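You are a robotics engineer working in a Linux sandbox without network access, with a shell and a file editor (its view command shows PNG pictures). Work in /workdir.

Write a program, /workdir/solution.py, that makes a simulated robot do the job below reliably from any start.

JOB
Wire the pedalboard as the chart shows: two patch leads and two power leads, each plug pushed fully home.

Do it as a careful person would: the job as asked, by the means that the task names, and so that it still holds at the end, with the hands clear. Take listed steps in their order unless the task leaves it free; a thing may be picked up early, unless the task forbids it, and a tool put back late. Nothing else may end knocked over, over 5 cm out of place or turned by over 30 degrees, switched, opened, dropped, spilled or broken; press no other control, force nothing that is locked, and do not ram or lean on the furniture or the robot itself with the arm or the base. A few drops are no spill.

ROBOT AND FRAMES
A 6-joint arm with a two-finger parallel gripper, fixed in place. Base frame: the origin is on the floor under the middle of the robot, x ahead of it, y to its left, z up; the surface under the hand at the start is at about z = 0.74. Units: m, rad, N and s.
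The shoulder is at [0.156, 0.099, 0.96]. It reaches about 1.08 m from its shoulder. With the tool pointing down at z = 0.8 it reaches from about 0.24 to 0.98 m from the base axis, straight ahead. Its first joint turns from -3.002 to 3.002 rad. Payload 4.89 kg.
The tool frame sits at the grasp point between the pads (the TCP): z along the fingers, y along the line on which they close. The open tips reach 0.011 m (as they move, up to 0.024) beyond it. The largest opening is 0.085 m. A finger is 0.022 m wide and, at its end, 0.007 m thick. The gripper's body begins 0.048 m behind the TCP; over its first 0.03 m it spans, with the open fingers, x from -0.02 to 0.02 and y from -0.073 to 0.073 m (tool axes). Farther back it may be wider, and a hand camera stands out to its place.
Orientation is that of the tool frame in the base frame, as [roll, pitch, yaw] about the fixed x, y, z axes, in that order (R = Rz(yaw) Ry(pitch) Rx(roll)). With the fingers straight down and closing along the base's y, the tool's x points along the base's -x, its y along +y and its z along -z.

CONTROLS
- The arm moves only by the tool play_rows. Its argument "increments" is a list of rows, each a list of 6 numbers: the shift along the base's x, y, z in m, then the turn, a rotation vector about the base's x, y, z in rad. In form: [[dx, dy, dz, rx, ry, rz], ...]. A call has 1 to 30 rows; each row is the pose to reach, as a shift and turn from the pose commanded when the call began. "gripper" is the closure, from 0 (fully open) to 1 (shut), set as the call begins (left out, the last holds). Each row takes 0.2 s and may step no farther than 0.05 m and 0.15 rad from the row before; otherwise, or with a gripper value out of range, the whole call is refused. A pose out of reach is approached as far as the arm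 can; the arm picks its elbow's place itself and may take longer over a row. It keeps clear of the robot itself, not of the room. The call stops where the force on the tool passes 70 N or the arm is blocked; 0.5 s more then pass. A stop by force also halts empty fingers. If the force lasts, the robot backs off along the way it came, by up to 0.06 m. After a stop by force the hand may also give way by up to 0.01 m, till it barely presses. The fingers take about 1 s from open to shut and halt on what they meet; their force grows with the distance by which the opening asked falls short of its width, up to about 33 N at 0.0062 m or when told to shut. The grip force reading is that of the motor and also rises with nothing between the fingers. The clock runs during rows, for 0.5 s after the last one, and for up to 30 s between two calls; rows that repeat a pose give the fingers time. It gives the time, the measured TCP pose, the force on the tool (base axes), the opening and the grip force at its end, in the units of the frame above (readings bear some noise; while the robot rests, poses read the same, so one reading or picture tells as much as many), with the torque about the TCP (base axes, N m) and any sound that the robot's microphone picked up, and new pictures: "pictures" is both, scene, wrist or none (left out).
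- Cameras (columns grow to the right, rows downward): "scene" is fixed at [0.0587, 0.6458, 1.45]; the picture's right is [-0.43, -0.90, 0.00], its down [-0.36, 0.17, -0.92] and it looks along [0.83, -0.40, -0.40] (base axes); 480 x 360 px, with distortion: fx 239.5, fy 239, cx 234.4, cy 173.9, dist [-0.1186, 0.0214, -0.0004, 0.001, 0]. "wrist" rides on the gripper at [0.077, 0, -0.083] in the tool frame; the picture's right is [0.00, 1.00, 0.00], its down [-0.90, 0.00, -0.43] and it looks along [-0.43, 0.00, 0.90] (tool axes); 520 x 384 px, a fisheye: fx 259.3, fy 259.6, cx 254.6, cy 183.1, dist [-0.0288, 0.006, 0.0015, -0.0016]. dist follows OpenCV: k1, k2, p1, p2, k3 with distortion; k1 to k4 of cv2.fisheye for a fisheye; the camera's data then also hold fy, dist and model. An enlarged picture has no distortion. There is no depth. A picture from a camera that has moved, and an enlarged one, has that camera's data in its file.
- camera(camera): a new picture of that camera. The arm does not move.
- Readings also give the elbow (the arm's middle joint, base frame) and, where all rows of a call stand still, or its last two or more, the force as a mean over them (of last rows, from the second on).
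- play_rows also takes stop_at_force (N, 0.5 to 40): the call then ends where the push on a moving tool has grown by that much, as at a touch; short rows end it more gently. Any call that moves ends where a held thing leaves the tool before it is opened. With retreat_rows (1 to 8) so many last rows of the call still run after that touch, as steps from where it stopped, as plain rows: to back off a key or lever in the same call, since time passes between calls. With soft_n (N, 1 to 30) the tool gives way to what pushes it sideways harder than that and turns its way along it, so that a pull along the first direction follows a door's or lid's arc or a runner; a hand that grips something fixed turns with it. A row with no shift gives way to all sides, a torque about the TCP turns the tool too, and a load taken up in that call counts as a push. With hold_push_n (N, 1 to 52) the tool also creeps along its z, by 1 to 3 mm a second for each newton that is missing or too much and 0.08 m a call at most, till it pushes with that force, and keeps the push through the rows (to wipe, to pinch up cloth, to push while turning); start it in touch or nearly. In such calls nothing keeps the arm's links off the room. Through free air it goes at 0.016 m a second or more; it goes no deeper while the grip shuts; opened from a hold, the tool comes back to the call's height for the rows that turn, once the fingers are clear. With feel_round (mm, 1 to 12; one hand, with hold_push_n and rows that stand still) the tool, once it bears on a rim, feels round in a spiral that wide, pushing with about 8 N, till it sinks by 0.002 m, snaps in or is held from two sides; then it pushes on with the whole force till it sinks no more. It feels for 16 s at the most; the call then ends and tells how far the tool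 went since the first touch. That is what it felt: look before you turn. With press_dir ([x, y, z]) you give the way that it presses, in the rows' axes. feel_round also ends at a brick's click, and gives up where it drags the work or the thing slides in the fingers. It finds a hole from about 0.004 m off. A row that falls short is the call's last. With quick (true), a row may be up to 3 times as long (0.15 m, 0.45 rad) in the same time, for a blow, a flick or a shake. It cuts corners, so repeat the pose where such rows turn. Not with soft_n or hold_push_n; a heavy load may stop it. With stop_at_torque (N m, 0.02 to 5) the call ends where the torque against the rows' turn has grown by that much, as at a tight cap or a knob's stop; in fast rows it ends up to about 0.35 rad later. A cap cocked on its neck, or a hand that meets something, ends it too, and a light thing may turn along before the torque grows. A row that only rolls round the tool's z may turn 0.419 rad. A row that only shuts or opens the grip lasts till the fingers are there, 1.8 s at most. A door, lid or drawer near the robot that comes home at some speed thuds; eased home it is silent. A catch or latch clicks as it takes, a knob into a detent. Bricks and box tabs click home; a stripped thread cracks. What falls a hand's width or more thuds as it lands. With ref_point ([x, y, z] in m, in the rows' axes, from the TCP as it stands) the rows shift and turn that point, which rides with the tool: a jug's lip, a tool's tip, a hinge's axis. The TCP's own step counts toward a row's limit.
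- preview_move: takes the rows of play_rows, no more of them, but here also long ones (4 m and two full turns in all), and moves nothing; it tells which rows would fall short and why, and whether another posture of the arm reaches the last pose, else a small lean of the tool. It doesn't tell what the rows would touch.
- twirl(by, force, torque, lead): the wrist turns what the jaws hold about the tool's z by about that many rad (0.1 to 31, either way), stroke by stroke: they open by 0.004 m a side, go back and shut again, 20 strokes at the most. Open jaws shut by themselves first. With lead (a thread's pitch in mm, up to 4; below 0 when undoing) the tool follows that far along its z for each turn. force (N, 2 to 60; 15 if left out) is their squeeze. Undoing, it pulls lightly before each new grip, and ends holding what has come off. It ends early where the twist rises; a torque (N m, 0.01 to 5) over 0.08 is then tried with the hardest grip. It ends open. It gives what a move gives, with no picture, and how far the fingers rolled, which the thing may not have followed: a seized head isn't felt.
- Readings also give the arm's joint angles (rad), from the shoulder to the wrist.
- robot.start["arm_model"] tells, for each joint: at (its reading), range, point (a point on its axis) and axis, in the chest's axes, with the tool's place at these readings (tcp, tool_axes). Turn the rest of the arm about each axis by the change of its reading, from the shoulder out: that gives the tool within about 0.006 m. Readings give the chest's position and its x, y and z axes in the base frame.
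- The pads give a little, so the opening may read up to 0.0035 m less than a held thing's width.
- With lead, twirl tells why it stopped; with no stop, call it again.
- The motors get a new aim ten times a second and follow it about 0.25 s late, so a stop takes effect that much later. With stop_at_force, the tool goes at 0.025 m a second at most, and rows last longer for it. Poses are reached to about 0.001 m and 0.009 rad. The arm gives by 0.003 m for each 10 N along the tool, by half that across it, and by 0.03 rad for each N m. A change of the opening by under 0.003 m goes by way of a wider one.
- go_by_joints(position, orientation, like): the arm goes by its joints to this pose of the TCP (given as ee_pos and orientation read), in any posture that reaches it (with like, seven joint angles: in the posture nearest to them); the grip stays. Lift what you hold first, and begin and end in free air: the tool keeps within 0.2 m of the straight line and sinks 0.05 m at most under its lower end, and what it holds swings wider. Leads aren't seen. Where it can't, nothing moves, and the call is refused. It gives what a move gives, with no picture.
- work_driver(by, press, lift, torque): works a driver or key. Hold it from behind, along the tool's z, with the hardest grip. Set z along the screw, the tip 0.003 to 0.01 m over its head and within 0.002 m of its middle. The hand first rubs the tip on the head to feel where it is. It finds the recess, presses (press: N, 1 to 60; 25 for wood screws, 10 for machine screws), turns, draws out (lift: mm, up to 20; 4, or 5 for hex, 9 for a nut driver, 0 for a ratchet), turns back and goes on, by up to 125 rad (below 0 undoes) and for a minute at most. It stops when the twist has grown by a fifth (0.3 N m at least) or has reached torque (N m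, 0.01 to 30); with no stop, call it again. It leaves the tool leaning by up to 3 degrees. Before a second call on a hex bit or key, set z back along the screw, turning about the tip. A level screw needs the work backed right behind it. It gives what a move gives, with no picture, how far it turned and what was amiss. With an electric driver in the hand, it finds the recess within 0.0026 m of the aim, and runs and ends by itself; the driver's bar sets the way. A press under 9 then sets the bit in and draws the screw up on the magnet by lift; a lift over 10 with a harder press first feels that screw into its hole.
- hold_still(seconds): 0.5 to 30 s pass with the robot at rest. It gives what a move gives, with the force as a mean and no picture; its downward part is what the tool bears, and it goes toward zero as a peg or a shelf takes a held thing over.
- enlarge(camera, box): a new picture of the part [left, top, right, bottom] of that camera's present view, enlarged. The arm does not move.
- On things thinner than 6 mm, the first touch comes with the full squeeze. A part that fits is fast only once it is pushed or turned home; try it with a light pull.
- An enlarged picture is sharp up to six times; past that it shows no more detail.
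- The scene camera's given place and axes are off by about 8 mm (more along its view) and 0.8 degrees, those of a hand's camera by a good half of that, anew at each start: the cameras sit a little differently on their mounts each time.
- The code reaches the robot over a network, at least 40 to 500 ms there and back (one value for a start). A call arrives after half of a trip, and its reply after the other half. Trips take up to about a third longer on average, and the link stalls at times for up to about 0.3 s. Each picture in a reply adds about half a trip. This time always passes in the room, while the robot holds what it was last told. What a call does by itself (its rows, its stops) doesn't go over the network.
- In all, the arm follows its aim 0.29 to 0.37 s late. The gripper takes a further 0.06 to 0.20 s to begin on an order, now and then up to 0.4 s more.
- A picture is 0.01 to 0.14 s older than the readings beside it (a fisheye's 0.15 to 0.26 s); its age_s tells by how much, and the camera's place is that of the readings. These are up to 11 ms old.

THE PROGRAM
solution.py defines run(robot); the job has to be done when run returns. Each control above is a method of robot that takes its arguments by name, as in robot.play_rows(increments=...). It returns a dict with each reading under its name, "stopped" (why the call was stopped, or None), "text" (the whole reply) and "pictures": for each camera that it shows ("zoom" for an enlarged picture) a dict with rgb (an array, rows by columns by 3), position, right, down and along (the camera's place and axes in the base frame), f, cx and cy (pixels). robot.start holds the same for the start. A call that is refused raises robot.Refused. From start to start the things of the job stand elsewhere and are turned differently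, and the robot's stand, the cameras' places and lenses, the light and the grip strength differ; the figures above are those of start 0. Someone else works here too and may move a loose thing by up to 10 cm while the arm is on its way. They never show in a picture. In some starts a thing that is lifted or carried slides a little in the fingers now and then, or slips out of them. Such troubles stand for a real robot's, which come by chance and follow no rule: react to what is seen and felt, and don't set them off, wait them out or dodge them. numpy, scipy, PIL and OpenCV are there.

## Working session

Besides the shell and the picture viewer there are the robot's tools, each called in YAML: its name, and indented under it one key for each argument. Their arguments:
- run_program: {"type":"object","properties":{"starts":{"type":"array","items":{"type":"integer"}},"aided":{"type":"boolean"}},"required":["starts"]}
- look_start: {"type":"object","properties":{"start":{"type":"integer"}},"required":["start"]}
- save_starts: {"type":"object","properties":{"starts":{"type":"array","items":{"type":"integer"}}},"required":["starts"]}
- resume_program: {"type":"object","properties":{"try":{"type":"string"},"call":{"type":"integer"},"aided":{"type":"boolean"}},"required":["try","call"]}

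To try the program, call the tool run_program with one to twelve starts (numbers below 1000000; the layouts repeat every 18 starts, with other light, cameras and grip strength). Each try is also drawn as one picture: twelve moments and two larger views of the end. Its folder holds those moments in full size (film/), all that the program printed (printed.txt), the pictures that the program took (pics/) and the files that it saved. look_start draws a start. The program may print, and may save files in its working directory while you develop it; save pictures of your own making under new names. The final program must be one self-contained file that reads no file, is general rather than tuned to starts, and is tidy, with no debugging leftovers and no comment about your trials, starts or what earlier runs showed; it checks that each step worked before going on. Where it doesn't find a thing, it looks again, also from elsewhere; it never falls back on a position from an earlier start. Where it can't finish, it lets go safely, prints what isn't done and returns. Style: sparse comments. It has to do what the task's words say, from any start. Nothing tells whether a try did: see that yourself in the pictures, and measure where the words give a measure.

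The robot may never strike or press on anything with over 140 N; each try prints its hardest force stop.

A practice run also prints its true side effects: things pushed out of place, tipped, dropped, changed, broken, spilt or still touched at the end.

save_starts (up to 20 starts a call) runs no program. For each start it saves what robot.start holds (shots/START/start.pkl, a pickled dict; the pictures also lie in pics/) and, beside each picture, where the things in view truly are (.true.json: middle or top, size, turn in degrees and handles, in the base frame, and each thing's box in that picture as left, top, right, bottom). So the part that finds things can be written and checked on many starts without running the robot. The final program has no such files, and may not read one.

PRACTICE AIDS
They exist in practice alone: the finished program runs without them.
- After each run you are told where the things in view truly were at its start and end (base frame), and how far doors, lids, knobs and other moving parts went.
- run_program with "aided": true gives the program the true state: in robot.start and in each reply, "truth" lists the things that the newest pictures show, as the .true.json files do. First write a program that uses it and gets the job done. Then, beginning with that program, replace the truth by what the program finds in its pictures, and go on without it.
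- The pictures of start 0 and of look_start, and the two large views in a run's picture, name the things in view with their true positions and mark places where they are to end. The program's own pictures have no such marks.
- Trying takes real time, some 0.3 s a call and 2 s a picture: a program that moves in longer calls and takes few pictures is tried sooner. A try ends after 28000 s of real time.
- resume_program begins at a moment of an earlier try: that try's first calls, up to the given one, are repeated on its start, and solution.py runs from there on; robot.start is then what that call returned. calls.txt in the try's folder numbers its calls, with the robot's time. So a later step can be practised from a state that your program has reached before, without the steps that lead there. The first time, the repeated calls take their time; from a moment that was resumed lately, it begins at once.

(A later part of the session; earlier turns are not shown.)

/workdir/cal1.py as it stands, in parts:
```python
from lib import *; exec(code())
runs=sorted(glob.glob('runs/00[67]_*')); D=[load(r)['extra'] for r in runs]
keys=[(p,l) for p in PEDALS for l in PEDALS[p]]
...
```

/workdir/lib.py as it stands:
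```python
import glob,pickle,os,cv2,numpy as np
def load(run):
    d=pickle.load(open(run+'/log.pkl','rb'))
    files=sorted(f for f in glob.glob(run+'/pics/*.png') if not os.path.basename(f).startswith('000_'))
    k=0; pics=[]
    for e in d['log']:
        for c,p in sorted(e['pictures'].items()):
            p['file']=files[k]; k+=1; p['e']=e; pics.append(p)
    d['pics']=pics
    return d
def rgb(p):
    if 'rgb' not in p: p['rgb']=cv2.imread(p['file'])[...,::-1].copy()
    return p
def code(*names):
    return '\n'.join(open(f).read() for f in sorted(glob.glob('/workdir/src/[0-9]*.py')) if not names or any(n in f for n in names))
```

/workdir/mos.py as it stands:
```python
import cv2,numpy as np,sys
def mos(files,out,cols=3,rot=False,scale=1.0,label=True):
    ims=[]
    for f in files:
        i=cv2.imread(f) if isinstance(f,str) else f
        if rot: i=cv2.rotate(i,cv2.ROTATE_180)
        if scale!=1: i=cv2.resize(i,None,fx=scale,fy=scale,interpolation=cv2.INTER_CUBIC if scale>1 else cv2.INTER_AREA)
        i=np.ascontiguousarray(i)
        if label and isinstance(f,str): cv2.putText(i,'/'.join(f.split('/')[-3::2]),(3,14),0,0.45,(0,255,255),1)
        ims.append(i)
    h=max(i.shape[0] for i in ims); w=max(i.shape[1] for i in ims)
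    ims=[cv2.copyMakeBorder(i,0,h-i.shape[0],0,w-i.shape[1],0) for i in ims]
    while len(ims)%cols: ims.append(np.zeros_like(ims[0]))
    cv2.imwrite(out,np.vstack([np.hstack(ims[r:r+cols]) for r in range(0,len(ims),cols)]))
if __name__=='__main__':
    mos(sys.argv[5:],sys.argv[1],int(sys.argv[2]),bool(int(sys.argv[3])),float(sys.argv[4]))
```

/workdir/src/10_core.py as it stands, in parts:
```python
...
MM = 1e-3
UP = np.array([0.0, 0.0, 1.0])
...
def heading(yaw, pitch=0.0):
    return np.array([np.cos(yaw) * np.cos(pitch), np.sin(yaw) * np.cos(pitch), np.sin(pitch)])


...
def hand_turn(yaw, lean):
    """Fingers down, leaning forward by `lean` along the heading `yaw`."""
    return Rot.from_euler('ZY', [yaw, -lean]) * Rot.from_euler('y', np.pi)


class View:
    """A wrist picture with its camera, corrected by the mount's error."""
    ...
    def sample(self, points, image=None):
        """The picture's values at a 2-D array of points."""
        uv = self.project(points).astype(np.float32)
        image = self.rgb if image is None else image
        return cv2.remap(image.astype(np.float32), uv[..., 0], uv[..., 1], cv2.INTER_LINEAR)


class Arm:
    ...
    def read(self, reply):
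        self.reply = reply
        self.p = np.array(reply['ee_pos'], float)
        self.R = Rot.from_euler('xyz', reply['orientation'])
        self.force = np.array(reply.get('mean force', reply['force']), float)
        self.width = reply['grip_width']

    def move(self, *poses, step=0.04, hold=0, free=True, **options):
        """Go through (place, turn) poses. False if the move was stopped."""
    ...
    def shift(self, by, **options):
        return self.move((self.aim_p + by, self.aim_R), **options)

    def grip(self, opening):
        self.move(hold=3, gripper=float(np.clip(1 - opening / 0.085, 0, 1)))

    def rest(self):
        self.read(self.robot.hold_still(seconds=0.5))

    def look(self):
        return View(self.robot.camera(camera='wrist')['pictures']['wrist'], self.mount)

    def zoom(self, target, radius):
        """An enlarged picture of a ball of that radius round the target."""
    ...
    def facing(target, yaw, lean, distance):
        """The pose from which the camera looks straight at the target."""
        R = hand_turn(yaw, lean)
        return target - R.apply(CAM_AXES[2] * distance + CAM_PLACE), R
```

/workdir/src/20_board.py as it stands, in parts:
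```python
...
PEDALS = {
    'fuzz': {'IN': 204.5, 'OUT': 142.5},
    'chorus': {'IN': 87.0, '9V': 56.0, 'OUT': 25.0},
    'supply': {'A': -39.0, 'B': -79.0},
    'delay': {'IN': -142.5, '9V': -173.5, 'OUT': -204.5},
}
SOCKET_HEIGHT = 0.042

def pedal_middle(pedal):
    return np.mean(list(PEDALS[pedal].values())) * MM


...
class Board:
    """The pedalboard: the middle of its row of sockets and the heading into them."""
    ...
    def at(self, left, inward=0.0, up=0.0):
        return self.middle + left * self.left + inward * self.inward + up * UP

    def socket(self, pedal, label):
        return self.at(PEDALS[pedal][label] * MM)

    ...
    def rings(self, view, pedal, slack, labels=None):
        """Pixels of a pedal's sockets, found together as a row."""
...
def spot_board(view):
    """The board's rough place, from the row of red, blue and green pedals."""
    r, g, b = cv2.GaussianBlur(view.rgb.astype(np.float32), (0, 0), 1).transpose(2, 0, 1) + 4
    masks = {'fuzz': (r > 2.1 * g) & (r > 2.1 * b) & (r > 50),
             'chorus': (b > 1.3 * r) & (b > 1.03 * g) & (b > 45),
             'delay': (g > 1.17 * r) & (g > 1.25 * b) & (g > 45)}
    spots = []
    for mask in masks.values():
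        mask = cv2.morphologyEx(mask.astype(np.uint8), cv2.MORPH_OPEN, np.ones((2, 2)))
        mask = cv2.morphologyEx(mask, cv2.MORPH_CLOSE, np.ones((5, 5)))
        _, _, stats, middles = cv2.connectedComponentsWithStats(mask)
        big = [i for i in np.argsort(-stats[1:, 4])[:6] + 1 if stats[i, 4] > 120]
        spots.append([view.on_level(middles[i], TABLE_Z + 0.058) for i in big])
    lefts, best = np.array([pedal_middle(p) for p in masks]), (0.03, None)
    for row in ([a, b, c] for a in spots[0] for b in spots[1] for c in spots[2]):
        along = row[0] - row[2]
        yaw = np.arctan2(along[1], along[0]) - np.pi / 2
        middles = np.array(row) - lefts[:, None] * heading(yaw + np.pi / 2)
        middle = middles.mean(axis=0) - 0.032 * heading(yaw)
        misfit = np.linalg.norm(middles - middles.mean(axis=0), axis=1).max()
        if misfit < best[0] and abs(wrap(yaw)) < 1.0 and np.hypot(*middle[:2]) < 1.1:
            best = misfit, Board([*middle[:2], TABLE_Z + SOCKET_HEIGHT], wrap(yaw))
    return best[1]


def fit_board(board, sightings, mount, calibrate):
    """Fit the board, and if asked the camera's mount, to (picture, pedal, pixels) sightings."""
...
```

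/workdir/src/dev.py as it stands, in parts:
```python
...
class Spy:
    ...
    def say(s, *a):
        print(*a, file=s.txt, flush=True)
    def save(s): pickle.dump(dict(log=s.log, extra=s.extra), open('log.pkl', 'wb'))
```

View /workdir/v/a.png

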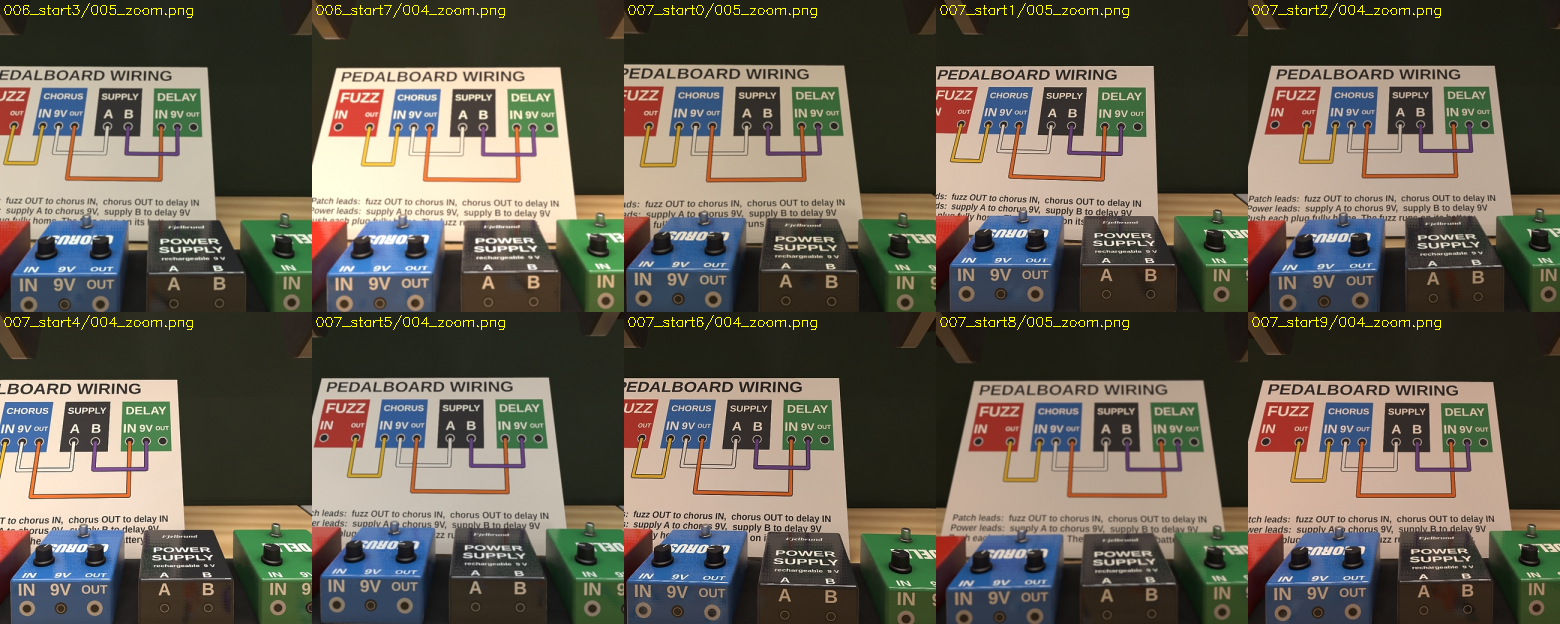

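```bash
cd /workdir; python3 - <<'EOF'
import re
s=open('src/20_board.py').read()
s=s.replace("{'IN': 204.5, 'OUT': 142.5}","{'IN': 205.2, 'OUT': 142.8}").replace("{'IN': 87.0, '9V': 56.0, 'OUT': 25.0}","{'IN': 87.2, '9V': 56.0, 'OUT': 24.8}").replace("{'A': -39.0, 'B': -79.0}","{'A': -38.8, 'B': -79.1}").replace("{'IN': -142.5, '9V': -173.5, 'OUT': -204.5}","{'IN': -142.8, '9V': -174.0, 'OUT': -205.2}").replace("SOCKET_HEIGHT = 0.042","SOCKET_HEIGHT = 0.0417").replace("- 0.032 * heading","- 0.047 * heading")
open('src/20_board.py','w').write(s)
from lib import *; from mos import mos
mos([[p for p in load(r)['pics'] if p['e']['tag']=='top'][0]['file'] for r in sorted(glob.glob('runs/00[67]_*'))],'v/a.png',5,True,0.6)
EOF
```

```text
(no output)
```

View /workdir/v/a.png

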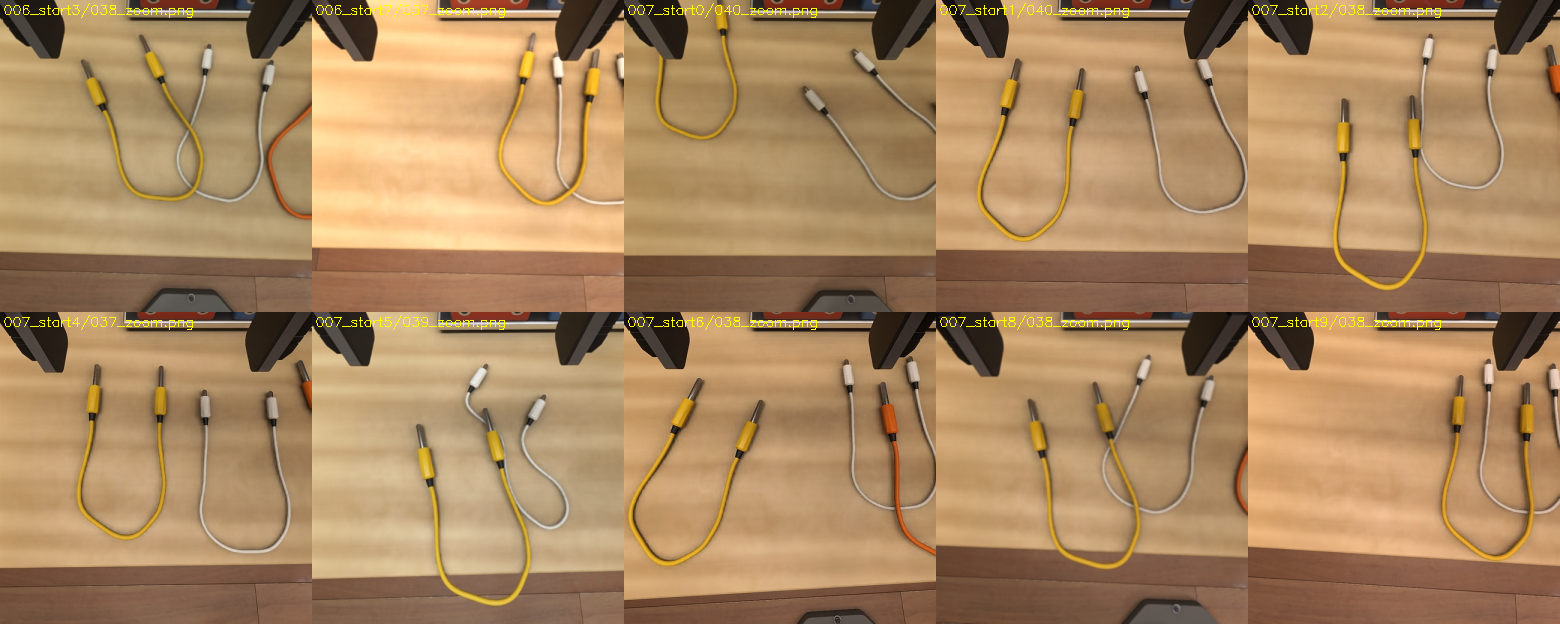

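```bash
cd /workdir; cat > dims.py <<'EOF'
from lib import *; exec(code())
log=pickle.load(open('runs/003_start10/log.pkl','rb'))
Z=[r for r in log if 'zoom' in r.get('pictures',{})]
b=Board([.812,-.0454,.7817],0.0205); m=np.zeros(6); S=[]
for r,p in zip(Z,['fuzz','chorus','supply','delay','chorus','chorus','chorus','supply','delay','fuzz']):
    v=View(r['pictures']['zoom'],m); px=b.rings(v,p,0.012); S.append((v.pic,p,px)); b,m,rms=fit_board(b,S,np.zeros(6),True)
print(b.middle,b.yaw,m,rms); pickle.dump(m,open('mount10.pkl','wb'))
out=[]
for r,c,yw in ((Z[10],[.716,-.064,.7465],-9),(Z[12],[.672,-.221,.7455],-12)):
    v=View(r['pictures']['zoom'],m); d=heading(np.radians(yw)); e=heading(np.radians(yw+90))
    G=np.array(c)+np.arange(-750,751)[None,:,None]*.06e-3*d+np.arange(-170,171)[:,None,None]*.06e-3*e
    im=v.sample(G)[...,::-1].astype(np.uint8).copy()
    for k in range(-45,46): cv2.line(im,(int(750+k/.06),0),(int(750+k/.06),20 if k%5==0 else 8),(0,0,0))
    for k in range(-10,11): cv2.line(im,(0,int(170+k/.06)),(20 if k%5==0 else 8,int(170+k/.06)),(0,0,0))
    out.append(im); print((v.place-c)@d,(v.place-c)@e,(v.place-c)[2])
cv2.imwrite('v/a.png',np.vstack(out))
EOF
python3 dims.py
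```

```text
[ 0.81193868 -0.04573648  0.78202495] 0.020219331797825292 [-0.00083536  0.00093106 -0.01009497 -0.00121057  0.0030956   0.00756897] 0.000147106507072777
-0.002520817894023861 -0.0003506213373817418 0.1683061897288548
-0.0017991545417533137 -0.001089415140553377 0.17330491495997058
```

View /workdir/v/a.png

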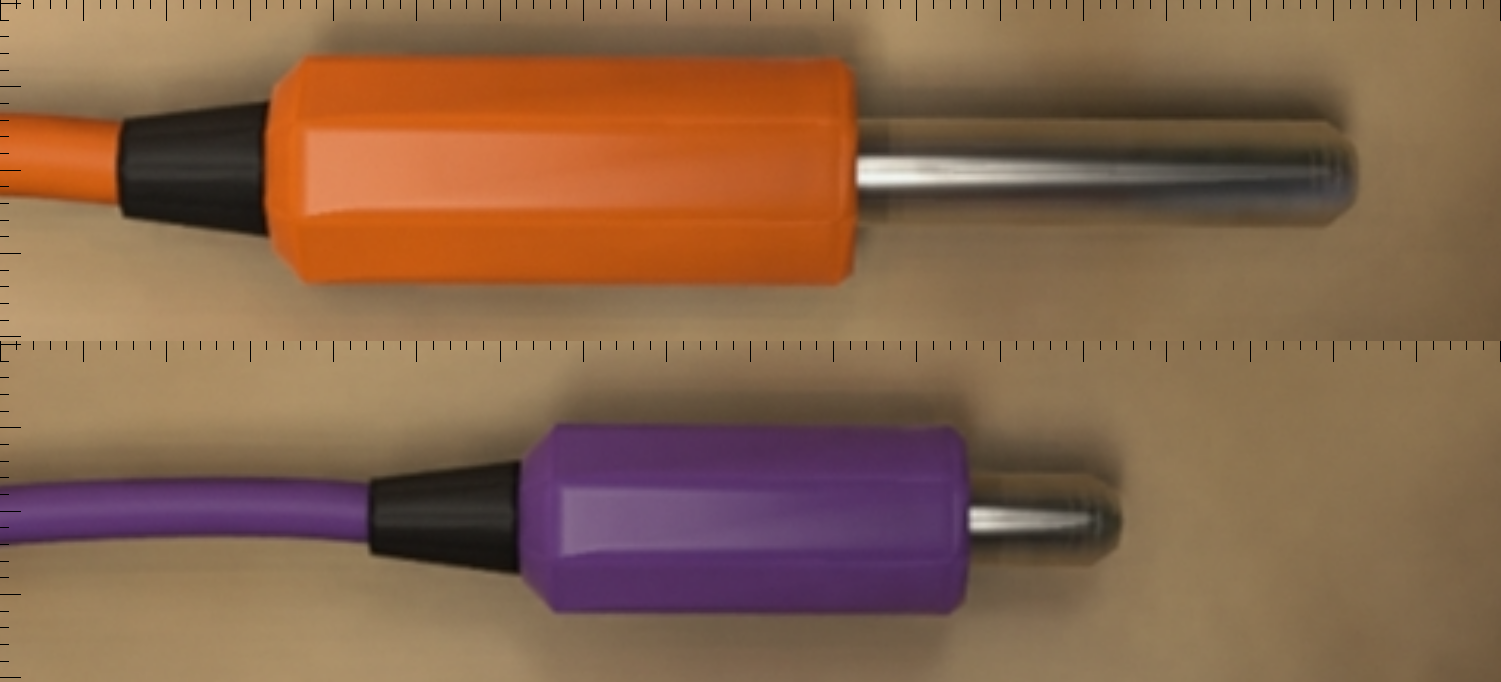

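```bash
cd /workdir
cat > src/e_common.py <<'EOF'

rad = np.radians
def survey(arm):
    arm.move((np.array([0.68, 0.0, 1.06]), hand_turn(0, rad(28))), hold=1)
    board = spot_board(arm.look()); sight = []
    for pedal, yaw, lean, dist in [('chorus', 0, 30, .22), ('fuzz', -30, 35, .2), ('chorus', 35, 15, .19), ('supply', -35, 40, .24), ('delay', 30, 35, .2), ('delay', -10, 10, .25)]:
        t = board.at(pedal_middle(pedal))
        arm.move(arm.facing(t, board.yaw + rad(yaw), rad(lean), dist)); arm.rest()
        v = arm.zoom(t, 0.06 if sight else 0.075)
        px = board.rings(v, pedal, 0.012 if len(sight) > 1 else 0.03)
        if px:
            sight.append((v.pic, pedal, px)); board, arm.mount, rms = fit_board(board, sight, np.zeros(6), True)
    arm.robot.say('board', board.middle.round(4), np.degrees(board.yaw).round(2), (arm.mount * 1e3).round(1), round(rms * 1e3, 3))
    arm.robot.extra.append(('mount', arm.mount, board.middle, board.yaw))
    return board
def recheck(arm, board, pedal):
    t = board.at(pedal_middle(pedal))
    arm.move((np.r_[arm.p[:2], max(arm.p[2], 0.86)], arm.R), arm.facing(t, board.yaw, rad(25), 0.2)); arm.rest()
    v = arm.zoom(t, 0.06); px = board.rings(v, pedal, 0.012)
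    if px:
        b, _, rms = fit_board(board, [(v.pic, pedal, px)], arm.mount, False)
        arm.robot.say('recheck', list(px), ((b.at(pedal_middle(pedal)) - t) * 1e3).round(1), np.degrees(b.yaw - board.yaw).round(2)); board = b
    return board
def tplugs(robot, colour):
    return sorted([t for t in robot.truth if t['name'].startswith(colour) and 'plug' in t['name']], key=lambda t: -t['centre'][1])
def tgrasp(arm, t, lean=rad(12)):
    patch = 'patch' in t['name']
    yaw = rad(t['yaw'] + 90); d = heading(yaw); R = hand_turn(yaw, lean)
    tip = np.array(t['centre']) + d * (0.0365 if patch else 0.0225); tip[2] = 0.7467 if patch else 0.7456
    g = tip - d * (0.048 if patch else 0.0245)
    axis = R.apply([0, 0, 1.])
    ft = g + axis * (g[2] - 0.7408 - 0.011 * np.sin(lean)) / np.cos(lean)
    p = ft - axis * 0.0237
    arm.move((np.r_[arm.p[:2], max(arm.p[2], 0.85)], arm.R), (p + 0.05 * UP, R), gripper=1 - (0.021 if patch else 0.019) / 0.085)
    arm.move((p + 0.012 * UP, R), hold=1)
    arm.move((p, R), step=0.002, stop_at_force=4)
    arm.zoom(g, 0.04)
    arm.grip(0)
    loc = arm.R.inv().apply(tip - arm.p); loc[1] = 0
    arm.zoom(g, 0.04)
    return loc, g - tip
EOF
cat > src/e_test.py <<'EOF'

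def run(robot):
    robot = Spy(robot); say = robot.say
    try:
        arm = Arm(robot); board = survey(arm); lean = rad(12)
        for colour, k, sock, pin in (('yellow', 1, ('chorus', 'IN'), 0.03), ('purple', 0, ('supply', 'B'), 0.0095)):
            board = recheck(arm, board, sock[0])
            arm.move((board.at(0.1 if colour == 'yellow' else -0.2, -0.1, 0.17), hand_turn(0, rad(12)))); arm.look()
            loc, off = tgrasp(arm, tplugs(robot, colour)[k])
            arm.shift(0.04 * UP, step=0.01); arm.look()
            if colour == 'purple':
                arm.shift(0.12 * UP, step=0.01); arm.rest(); arm.look()
                robot.camera(camera='scene'); say(tplugs(robot, colour))
                arm.shift(-0.12 * UP, step=0.01); arm.look()
            R = hand_turn(board.yaw, lean); S = board.socket(*sock); n = board.inward
            def tip(): 
                q = arm.p + arm.R.apply(loc) - S
                return (1e3 * np.array([q @ n, q @ board.left, q[2]])).round(1)
            arm.move((S - 0.03 * n - R.apply(loc), R), step=0.015)
            for dl, dz in ((1.2, 0), (2, 0), (2.8, 0), (0, 1.2), (0, 2), (0, -1.2), (0, -2), (0, 0)):
                goal = S + dl * MM * board.left + dz * MM * UP - R.apply(loc)
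                arm.move((goal - 0.003 * n, R), hold=1); say('TRY', dl, dz, tip())
                if dl == dz == 0: arm.zoom(S - (pin + 0.008) * n, pin / 2 + 0.025)
                for depth in (np.arange(0, 6.1, 1.5) if dl or dz else np.r_[np.arange(0, pin * 1e3 - 12, 4), np.arange(max(0, pin * 1e3 - 12), pin * 1e3 + 5, 1)]):
                    arm.move((goal + depth * MM * n, R), hold=2, free=False); say('   push', depth, tip(), arm.force)
                    if -arm.force @ n > (8 if dl or dz else 22): break
            arm.move((arm.aim_p - 0.0015 * n, R), hold=2, free=False)
            arm.grip(0.019); arm.shift(0.04 * UP, step=0.01); arm.zoom(S - 0.015 * n, 0.04); say(tplugs(robot, colour))
            board = recheck(arm, board, sock[0])
    finally:
        robot.save()
EOF
cat src/10_core.py src/20_board.py src/dev.py src/e_common.py src/e_test.py > solution.py
```

```text
(no output)
```

run_program:
  starts: [2]
  aided: true

```text
start 2: the program ran to its end; ended at 248 s after 185 calls; force stops 0; side effects: none; picture: runs/008_start2/film.png
truly, at the start (base frame, m): yellow patch lead middle [0.654, 0.13, 0.743]; yellow patch plug middle [0.755, 0.18, 0.747], turned -85.0 degrees; yellow patch plug middle [0.762, 0.1, 0.747], turned -85.0 degrees; white power lead middle [0.757, 0.047, 0.743]; white power plug middle [0.861, 0.085, 0.746], turned -98.0 degrees; orange patch lead middle [0.736, -0.12, 0.744]; orange patch plug middle [0.837, -0.071, 0.747], turned -85.0 degrees; orange patch plug middle [0.844, -0.15, 0.747], turned -85.0 degrees; purple power lead middle [0.727, -0.362, 0.743]; purple power plug middle [0.801, -0.285, 0.746], turned -66.0 degrees; purple power plug middle [0.833, -0.358, 0.746], turned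 -66.0 degrees
truly, at the end (base frame, m): yellow patch lead middle [0.754, 0.036, 0.756]; yellow patch plug middle [0.894, 0.004, 0.781], turned -88.0 degrees; white power lead middle [0.827, -0.021, 0.763]; white power plug middle [0.893, 0.089, 0.746], turned 176.0 degrees; white power plug middle [0.882, -0.001, 0.746], turned -47.0 degrees; orange patch lead middle [0.736, -0.12, 0.744]; orange patch plug middle [0.837, -0.071, 0.747], turned -85.0 degrees; orange patch plug middle [0.844, -0.15, 0.747], turned -85.0 degrees; purple power lead middle [0.789, -0.224, 0.752]; purple power plug middle [0.906, -0.162, 0.781], turned -87.0 degrees; purple power plug middle [0.838, -0.351, 0.746], turned -136.0 degrees; pedalboard middle [0.984, -0.079, 0.781], turned -87.0 degrees; wiring chart middle [1.216, -0.042, 0.873], turned -90.0 degrees; bridge middle [0.915, -0.505, 0.769], turned -90.0 degrees; parts board middle [0.85, -0.53, 0.751], turned -90.0 degrees; tailpiece middle [0.915, -0.559, 0.77], turned -90.0 degrees
```

```bash
cd /workdir; R=$(ls -d runs/* | tail -1); grep -v '#' $R/trace.txt | cut -c1-330 | sed 's/  */ /g' | awk '/push/{printf "%s;",substr($0,6);next}{print "\n"$0}'; grep "tgrasp\|'grip'\|click\|sound" $R/trace.txt | cut -c1-200; python3 mos.py v/a.png 5 1 0.6 $(ls $R/pics/*.png | tail -n +11)
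```

```text
board [ 0.9139 -0.0823 0.7813] 2.69 [-0.3 -3.1 -0.1 -2.1 -2.9 1.3] 0.066

recheck ['IN', '9V', 'OUT'] [ 0.1 -0. -0. ] 0.06

TRY 1.2 0 [-1.9 0.3 0.9]
 0.0 [0.3 0. 0.8] [-0.23 0.01 -0.04]; 1.5 [1.3 0.5 0.6] [-0.1 -0.04 -0.28]; 3.0 [ 3.2 0.5 -0.5] [-1.43 -1.86 -1.3 ]; 4.5 [ 5.1 0.5 -0.4] [-0.18 -1.79 -2.53]; 6.0 [ 6.1 0.5 -0.4] [-0.58 -1.99 -1.46];
TRY 2 0 [-2.4 3.2 -0.3]
 0.0 [0. 2.3 0.2] [ 0.06 0.15 -0.35]; 1.5 [0.7 2.7 0.1] [-0.85 -0.65 -0.35]; 3.0 [ 1.7 1.6 -0.3] [-3.88 -2.02 -0.34]; 4.5 [ 3.7 0.8 -0.2] [-2.3 -2.73 -2.33]; 6.0 [ 6. 0.6 -0.4] [-1.8 -3.63 -2.71];
TRY 2.8 0 [-2.4 3.3 -0.8]
 0.0 [-0.1 3.5 -0.8] [-0.54 0.28 -0.06]; 1.5 [ 1.3 2.3 -0.8] [-2.31 -1.19 -0.18]; 3.0 [ 1.7 1.8 -0.4] [-4.85 -2.91 -1.08]; 4.5 [ 4.2 0.7 -0.4] [-2.83 -5.23 -0.81]; 6.0 [ 6.1 0.8 -0.6] [-1.93 -5.39 -0.74];
TRY 0 1.2 [-3. 0.6 1.2]
 0.0 [-0.7 0.5 0.9] [ 0.19 0.06 -0.18]; 1.5 [ 1.2 -0.1 1.2] [ 0.12 0.07 -0.37]; 3.0 [3.1 0.1 0. ] [-1.92 0.24 -2.24]; 4.5 [ 4.6 0.6 -0.1] [-1.46 -1.2 -3.07]; 6.0 [ 6.6 0.6 -0.3] [-1.12 -0.72 -2.92];
TRY 0 2 [-2.6 0.9 1.9]
 0.0 [-0.1 0.2 1. ] [-0.11 -0.05 -0.22]; 1.5 [1. 0.9 1.4] [ 0.03 0.05 -0.14]; 3.0 [1.8 0.4 0.6] [-2.26 -0.59 -1.98]; 4.5 [4.2 0.4 0.1] [-2.4 -0.11 -3.1 ]; 6.0 [ 5.7 0.2 -0.2] [-2.17 -0.15 -4.42];
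TRY 0 -1.2 [-2.9 0.7 -0.9]
 0.0 [-0.1 0.6 -1.1] [-0.17 0.41 -0.17]; 1.5 [ 1. 0.9 -1.2] [-0.22 0.12 -0.19]; 3.0 [ 3.7 0.5 -0.7] [-0.24 -0.7 0.58]; 4.5 [ 4.9 0.7 -0.6] [-0.85 -1.91 1.5 ]; 6.0 [ 6.1 0.5 -0.7] [-1.06 -0.19 2.6 ];
TRY 0 -2 [-3.1 -0.1 -1.8]
 0.0 [-0.2 -0.1 -2. ] [-0.23 0.2 -0.15]; 1.5 [ 0.9 0.9 -1.9] [-0.24 0.18 0.1 ]; 3.0 [ 2.4 0.2 -1.3] [-2.36 0.41 0.5 ]; 4.5 [ 4.7 0.4 -0.3] [-0.05 -0.07 1.09]; 6.0 [ 5.4 0.5 -0.8] [-1.07 -0.62 2.56];
TRY 0 0 [-2.1 0.9 -0.5]
 0.0 [ 0.4 0.1 -0.8] [-0.31 -0.14 -0.59]; 4.0 [3.9 0.4 0.9] [-0.35 -0.35 0.96]; 8.0 [7.8 0.1 0.9] [-1.71 0.01 2.12]; 12.0 [11. 0.4 1.1] [-5.06 -0.71 2.05]; 16.0 [14.5 0.3 0.8] [-5.95 -0.8 1.84]; 18.0 [15.7 0.3 0.8] [-7.11 -0.74 2.1 ]; 19.0 [17. 0.3 1.1] [-7.67 -0.87 3.7 ]; 20.0 [17.1 0.2 1. ] [-12.41 -0.18 4.74]; 21.0 [17.2 0.2 1. ] [-13.36 0.02 4.88]; 22.0 [17.3 0.2 0.9] [-17.77 0.11 3.67]; 23.0 [17.8 0.2 0.7] [-20. -0.1 3.94]; 24.0 [19.1 0.1 0.4] [-20.77 -1.43 4.48]; 25.0 [19.2 0.1 0.5] [-20.45 -0.4 3.78]; 26.0 [19.6 0.3 0.1] [-22.13 -1.31 4.09];
[{'name': 'yellow patch plug', 'centre': [0.759, 0.176, 0.747], 'size': [0.013, 0.013, 0.073], 'yaw': -21.0, 'tilt': 90, 'foot_top_z': [0.739, 0.755]}, {'name': 'yellow patch plug', 'centre': [0.894, 0.004, 0.781], 'size': [0.013, 0.013, 0.073], 'yaw': -88.0, 'tilt': 90, 'foot_top_z': [0.774, 0.788]}]

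recheck ['9V', 'OUT'] [0.1 0.2 0. ] -0.05

recheck ['A', 'B'] [-0.1 -0.3 -0. ] 0.11

[{'name': 'purple power plug', 'centre': [0.801, -0.285, 0.905], 'size': [0.011, 0.011, 0.045], 'yaw': -66.0, 'tilt': 90, 'foot_top_z': [0.9, 0.911]}, {'name': 'purple power plug', 'centre': [0.836, -0.363, 0.746], 'size': [0.011, 0.011, 0.045], 'yaw': -86.0, 'tilt': 90, 'foot_top_z': [0.739, 0.753]}]

TRY 1.2 0 [-2.9 1.4 -1.8]
 0.0 [ 0.8 1.8 -1.4] [ 0.04 -0.08 -0.02]; 1.5 [ 2.1 0.7 -0.1] [-1.21 -1.71 2.2 ]; 3.0 [ 2.6 0.6 -0.2] [-2.13 -2.72 1.14]; 4.5 [ 3.3 0.6 -0.3] [-2.76 -3.22 1. ]; 6.0 [ 5. 0.7 -0.3] [-4.8 -2.9 0.88];
TRY 2 0 [-2.8 2.1 -0.6]
 0.0 [ 0.6 1.5 -0.5] [-0.18 0.32 -0.39]; 1.5 [ 1.4 0.9 -0.2] [-1.24 -2.89 0.2 ]; 3.0 [ 3. 0.9 -0.2] [-1.85 -2.48 0.42]; 4.5 [ 4. 0.5 -0. ] [-3.17 -2.72 0.15]; 6.0 [ 5.1 0.5 -0.1] [-4.66 -3.39 -0.43];
TRY 2.8 0 [-2.7 2.3 -0.3]
 0.0 [ 0.7 3. -0.3] [-0.01 0.05 -0.29]; 1.5 [ 2.3 2.6 -0.6] [-1.56 -0.9 -0.16]; 3.0 [ 2.6 2.4 -0.6] [-4.8 -2.69 0.21]; 4.5 [ 2.8 2.2 -0.4] [-7.18 -3.99 -0.56]; 6.0 [ 5.5 0.7 -0.3] [-4.9 -6. -0.58];
TRY 0 1.2 [-2.7 1.1 1.9]
 0.0 [1.1 0.9 1.4] [ 0.02 -0.14 -0.09]; 1.5 [2. 0.5 0.2] [-0.68 0.19 -1.64]; 3.0 [3.1 0.6 0.5] [-2.05 1.08 -2.88]; 4.5 [4.6 0.6 0.5] [-3.49 0.8 -3.27]; 6.0 [5.7 0.5 0.3] [-5.4 0.77 -3.4 ];
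TRY 0 2 [-2.7 0.3 2.8]
 0.0 [0.2 0.6 2.4] [ 0.52 -0.08 -0.35]; 1.5 [1.1 0.7 0.6] [-0.41 -0.93 -1.1 ]; 3.0 [3. 0.6 0.6] [-1.78 -1.72 -2.16]; 4.5 [4.7 0.5 0.6] [-3.49 -1.15 -3.1 ]; 6.0 [5.1 0.6 0.5] [-4.28 -0.31 -4.8 ];
TRY 0 -1.2 [-2.9 0.7 -1.1]
 0.0 [ 1. 0.5 -1. ] [ 0. 0.11 -0.38]; 1.5 [ 1.7 0.8 -0.2] [-0.95 -0.97 2.33]; 3.0 [ 3. 0.9 -0.2] [-1.98 -1.63 3.07]; 4.5 [4. 0.4 0. ] [-2.67 -1.79 2.99]; 6.0 [ 4.1 0.4 -0. ] [-4.88 -3.02 3.18];
TRY 0 -2 [-3.1 1.6 -1.2]
 0.0 [-0.3 1.3 -1.2] [ 0.24 0.14 -0.43]; 1.5 [ 1.4 0.4 -1.7] [-0.99 -0.15 1.49]; 3.0 [ 2.4 0.7 -1.3] [-1.5 0.58 1.89]; 4.5 [ 3.9 0.6 -1.2] [-2.67 -0.12 2.56]; 6.0 [ 4.9 0.7 -1.3] [-3.9 0.11 2.62];
TRY 0 0 [-2.8 0.9 -0.3]
 0.0 [0.2 0.2 0. ] [-0.04 0.16 0.07]; 1.0 [ 1. 0.3 -0.2] [ 0.19 0.18 -0.02]; 2.0 [ 1.4 0.5 -1.1] [-0.88 2.04 -1.27]; 3.0 [ 2.3 0.7 -0.9] [-2.12 1.61 -2.15]; 4.0 [ 3. 0.5 -0.7] [-2.17 1.73 -2.33]; 5.0 [ 3.9 0.5 -1.1] [-2.47 1.66 -2.29]; 6.0 [ 4.7 0.5 -1.1] [-3.84 1.5 -2.95]; 7.0 [ 5.5 0.7 -1.1] [-4.89 1.65 -2.51]; 8.0 [ 6.5 0.7 -0.9] [-7.12 2.57 -2.69]; 9.0 [ 7.7 0.4 -1.1] [-6.84 2.54 -2.41]; 10.0 [ 9. 0.6 -1. ] [-6.13 2.44 -1.89]; 11.0 [10.3 0.5 -0.9] [-6.03 2.6 -0.29]; 12.0 [10.3 0.5 -0.9] [-6.17 2.82 -0.22]; 13.0 [11.2 0.5 -0.9] [-8.79 2.53 0.69]; 14.0 [11.2 0.5 -0.8] [-12.23 4.35 -0.76];
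[{'name': 'purple power plug', 'centre': [0.906, -0.162, 0.781], 'size': [0.011, 0.011, 0.045], 'yaw': -87.0, 'tilt': 91, 'foot_top_z': [0.775, 0.787]}, {'name': 'purple power plug', 'centre': [0.838, -0.351, 0.746], 'size': [0.011, 0.011, 0.045], 'yaw': -136.0, 'tilt': 90, 'foot_top_z': [0.74, 0.752]}]
  #26 play6 ['tgrasp', 'run'] {'gripper': 0.7529411764705882} t38.2 p[0.7459, 0.0991, 0.8153] F[0.2, 0.0, -0.6] w0.0208  
  #27 play2 ['tgrasp', 'run']  t39.4 p[0.7468, 0.0983, 0.778] F[0.0, 0.6, 0.0] w0.0208  
  #28 play6 ['tgrasp', 'run'] {'stop_at_force': 4} t41.3 p[0.7463, 0.0989, 0.7665] F[-0.4, -0.3, 0.4] w0.0208  
  #29 enlarge pic9 ['tgrasp', 'run']
  #30 play3 ['grip', 'tgrasp'] {'gripper': 1.0} t43.8 p[0.7463, 0.099, 0.7661] F[0.08, 0.01, 1.36] w0.0133  
  #31 enlarge pic10 ['tgrasp', 'run']
  #94 play3 ['grip', 'run'] {'gripper': 0.7764705882352941} t129.0 p[0.8774, 0.0034, 0.8011] F[-0.33, -0.09, -0.11] w0.019  
  #105 play5 ['tgrasp', 'run'] {'gripper': 0.7764705882352941} t141.9 p[0.7958, -0.2871, 0.8155] F[0.0, 0.1, 0.1] w0.019  
  #106 play2 ['tgrasp', 'run']  t143.1 p[0.795, -0.288, 0.7773] F[0.9, -0.2, 0.2] w0.019  
  #107 play6 ['tgrasp', 'run'] {'stop_at_force': 4} t145.1 p[0.7951, -0.2876, 0.7662] F[-0.1, 0.1, -1.0] w0.019  
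  #108 enlarge pic17 ['tgrasp', 'run']
  #109 play3 ['grip', 'tgrasp'] {'gripper': 1.0} t147.1 p[0.7951, -0.2877, 0.7662] F[0.08, 0.04, -0.1] w0.0112  
  #110 enlarge pic18 ['tgrasp', 'run']
  #180 play3 ['grip', 'run'] {'gripper': 0.7764705882352941} t242.7 p[0.9002, -0.1619, 0.8013] F[-0.16, -0.05, 0.09] w0.0187  
```

View /workdir/v/a.png

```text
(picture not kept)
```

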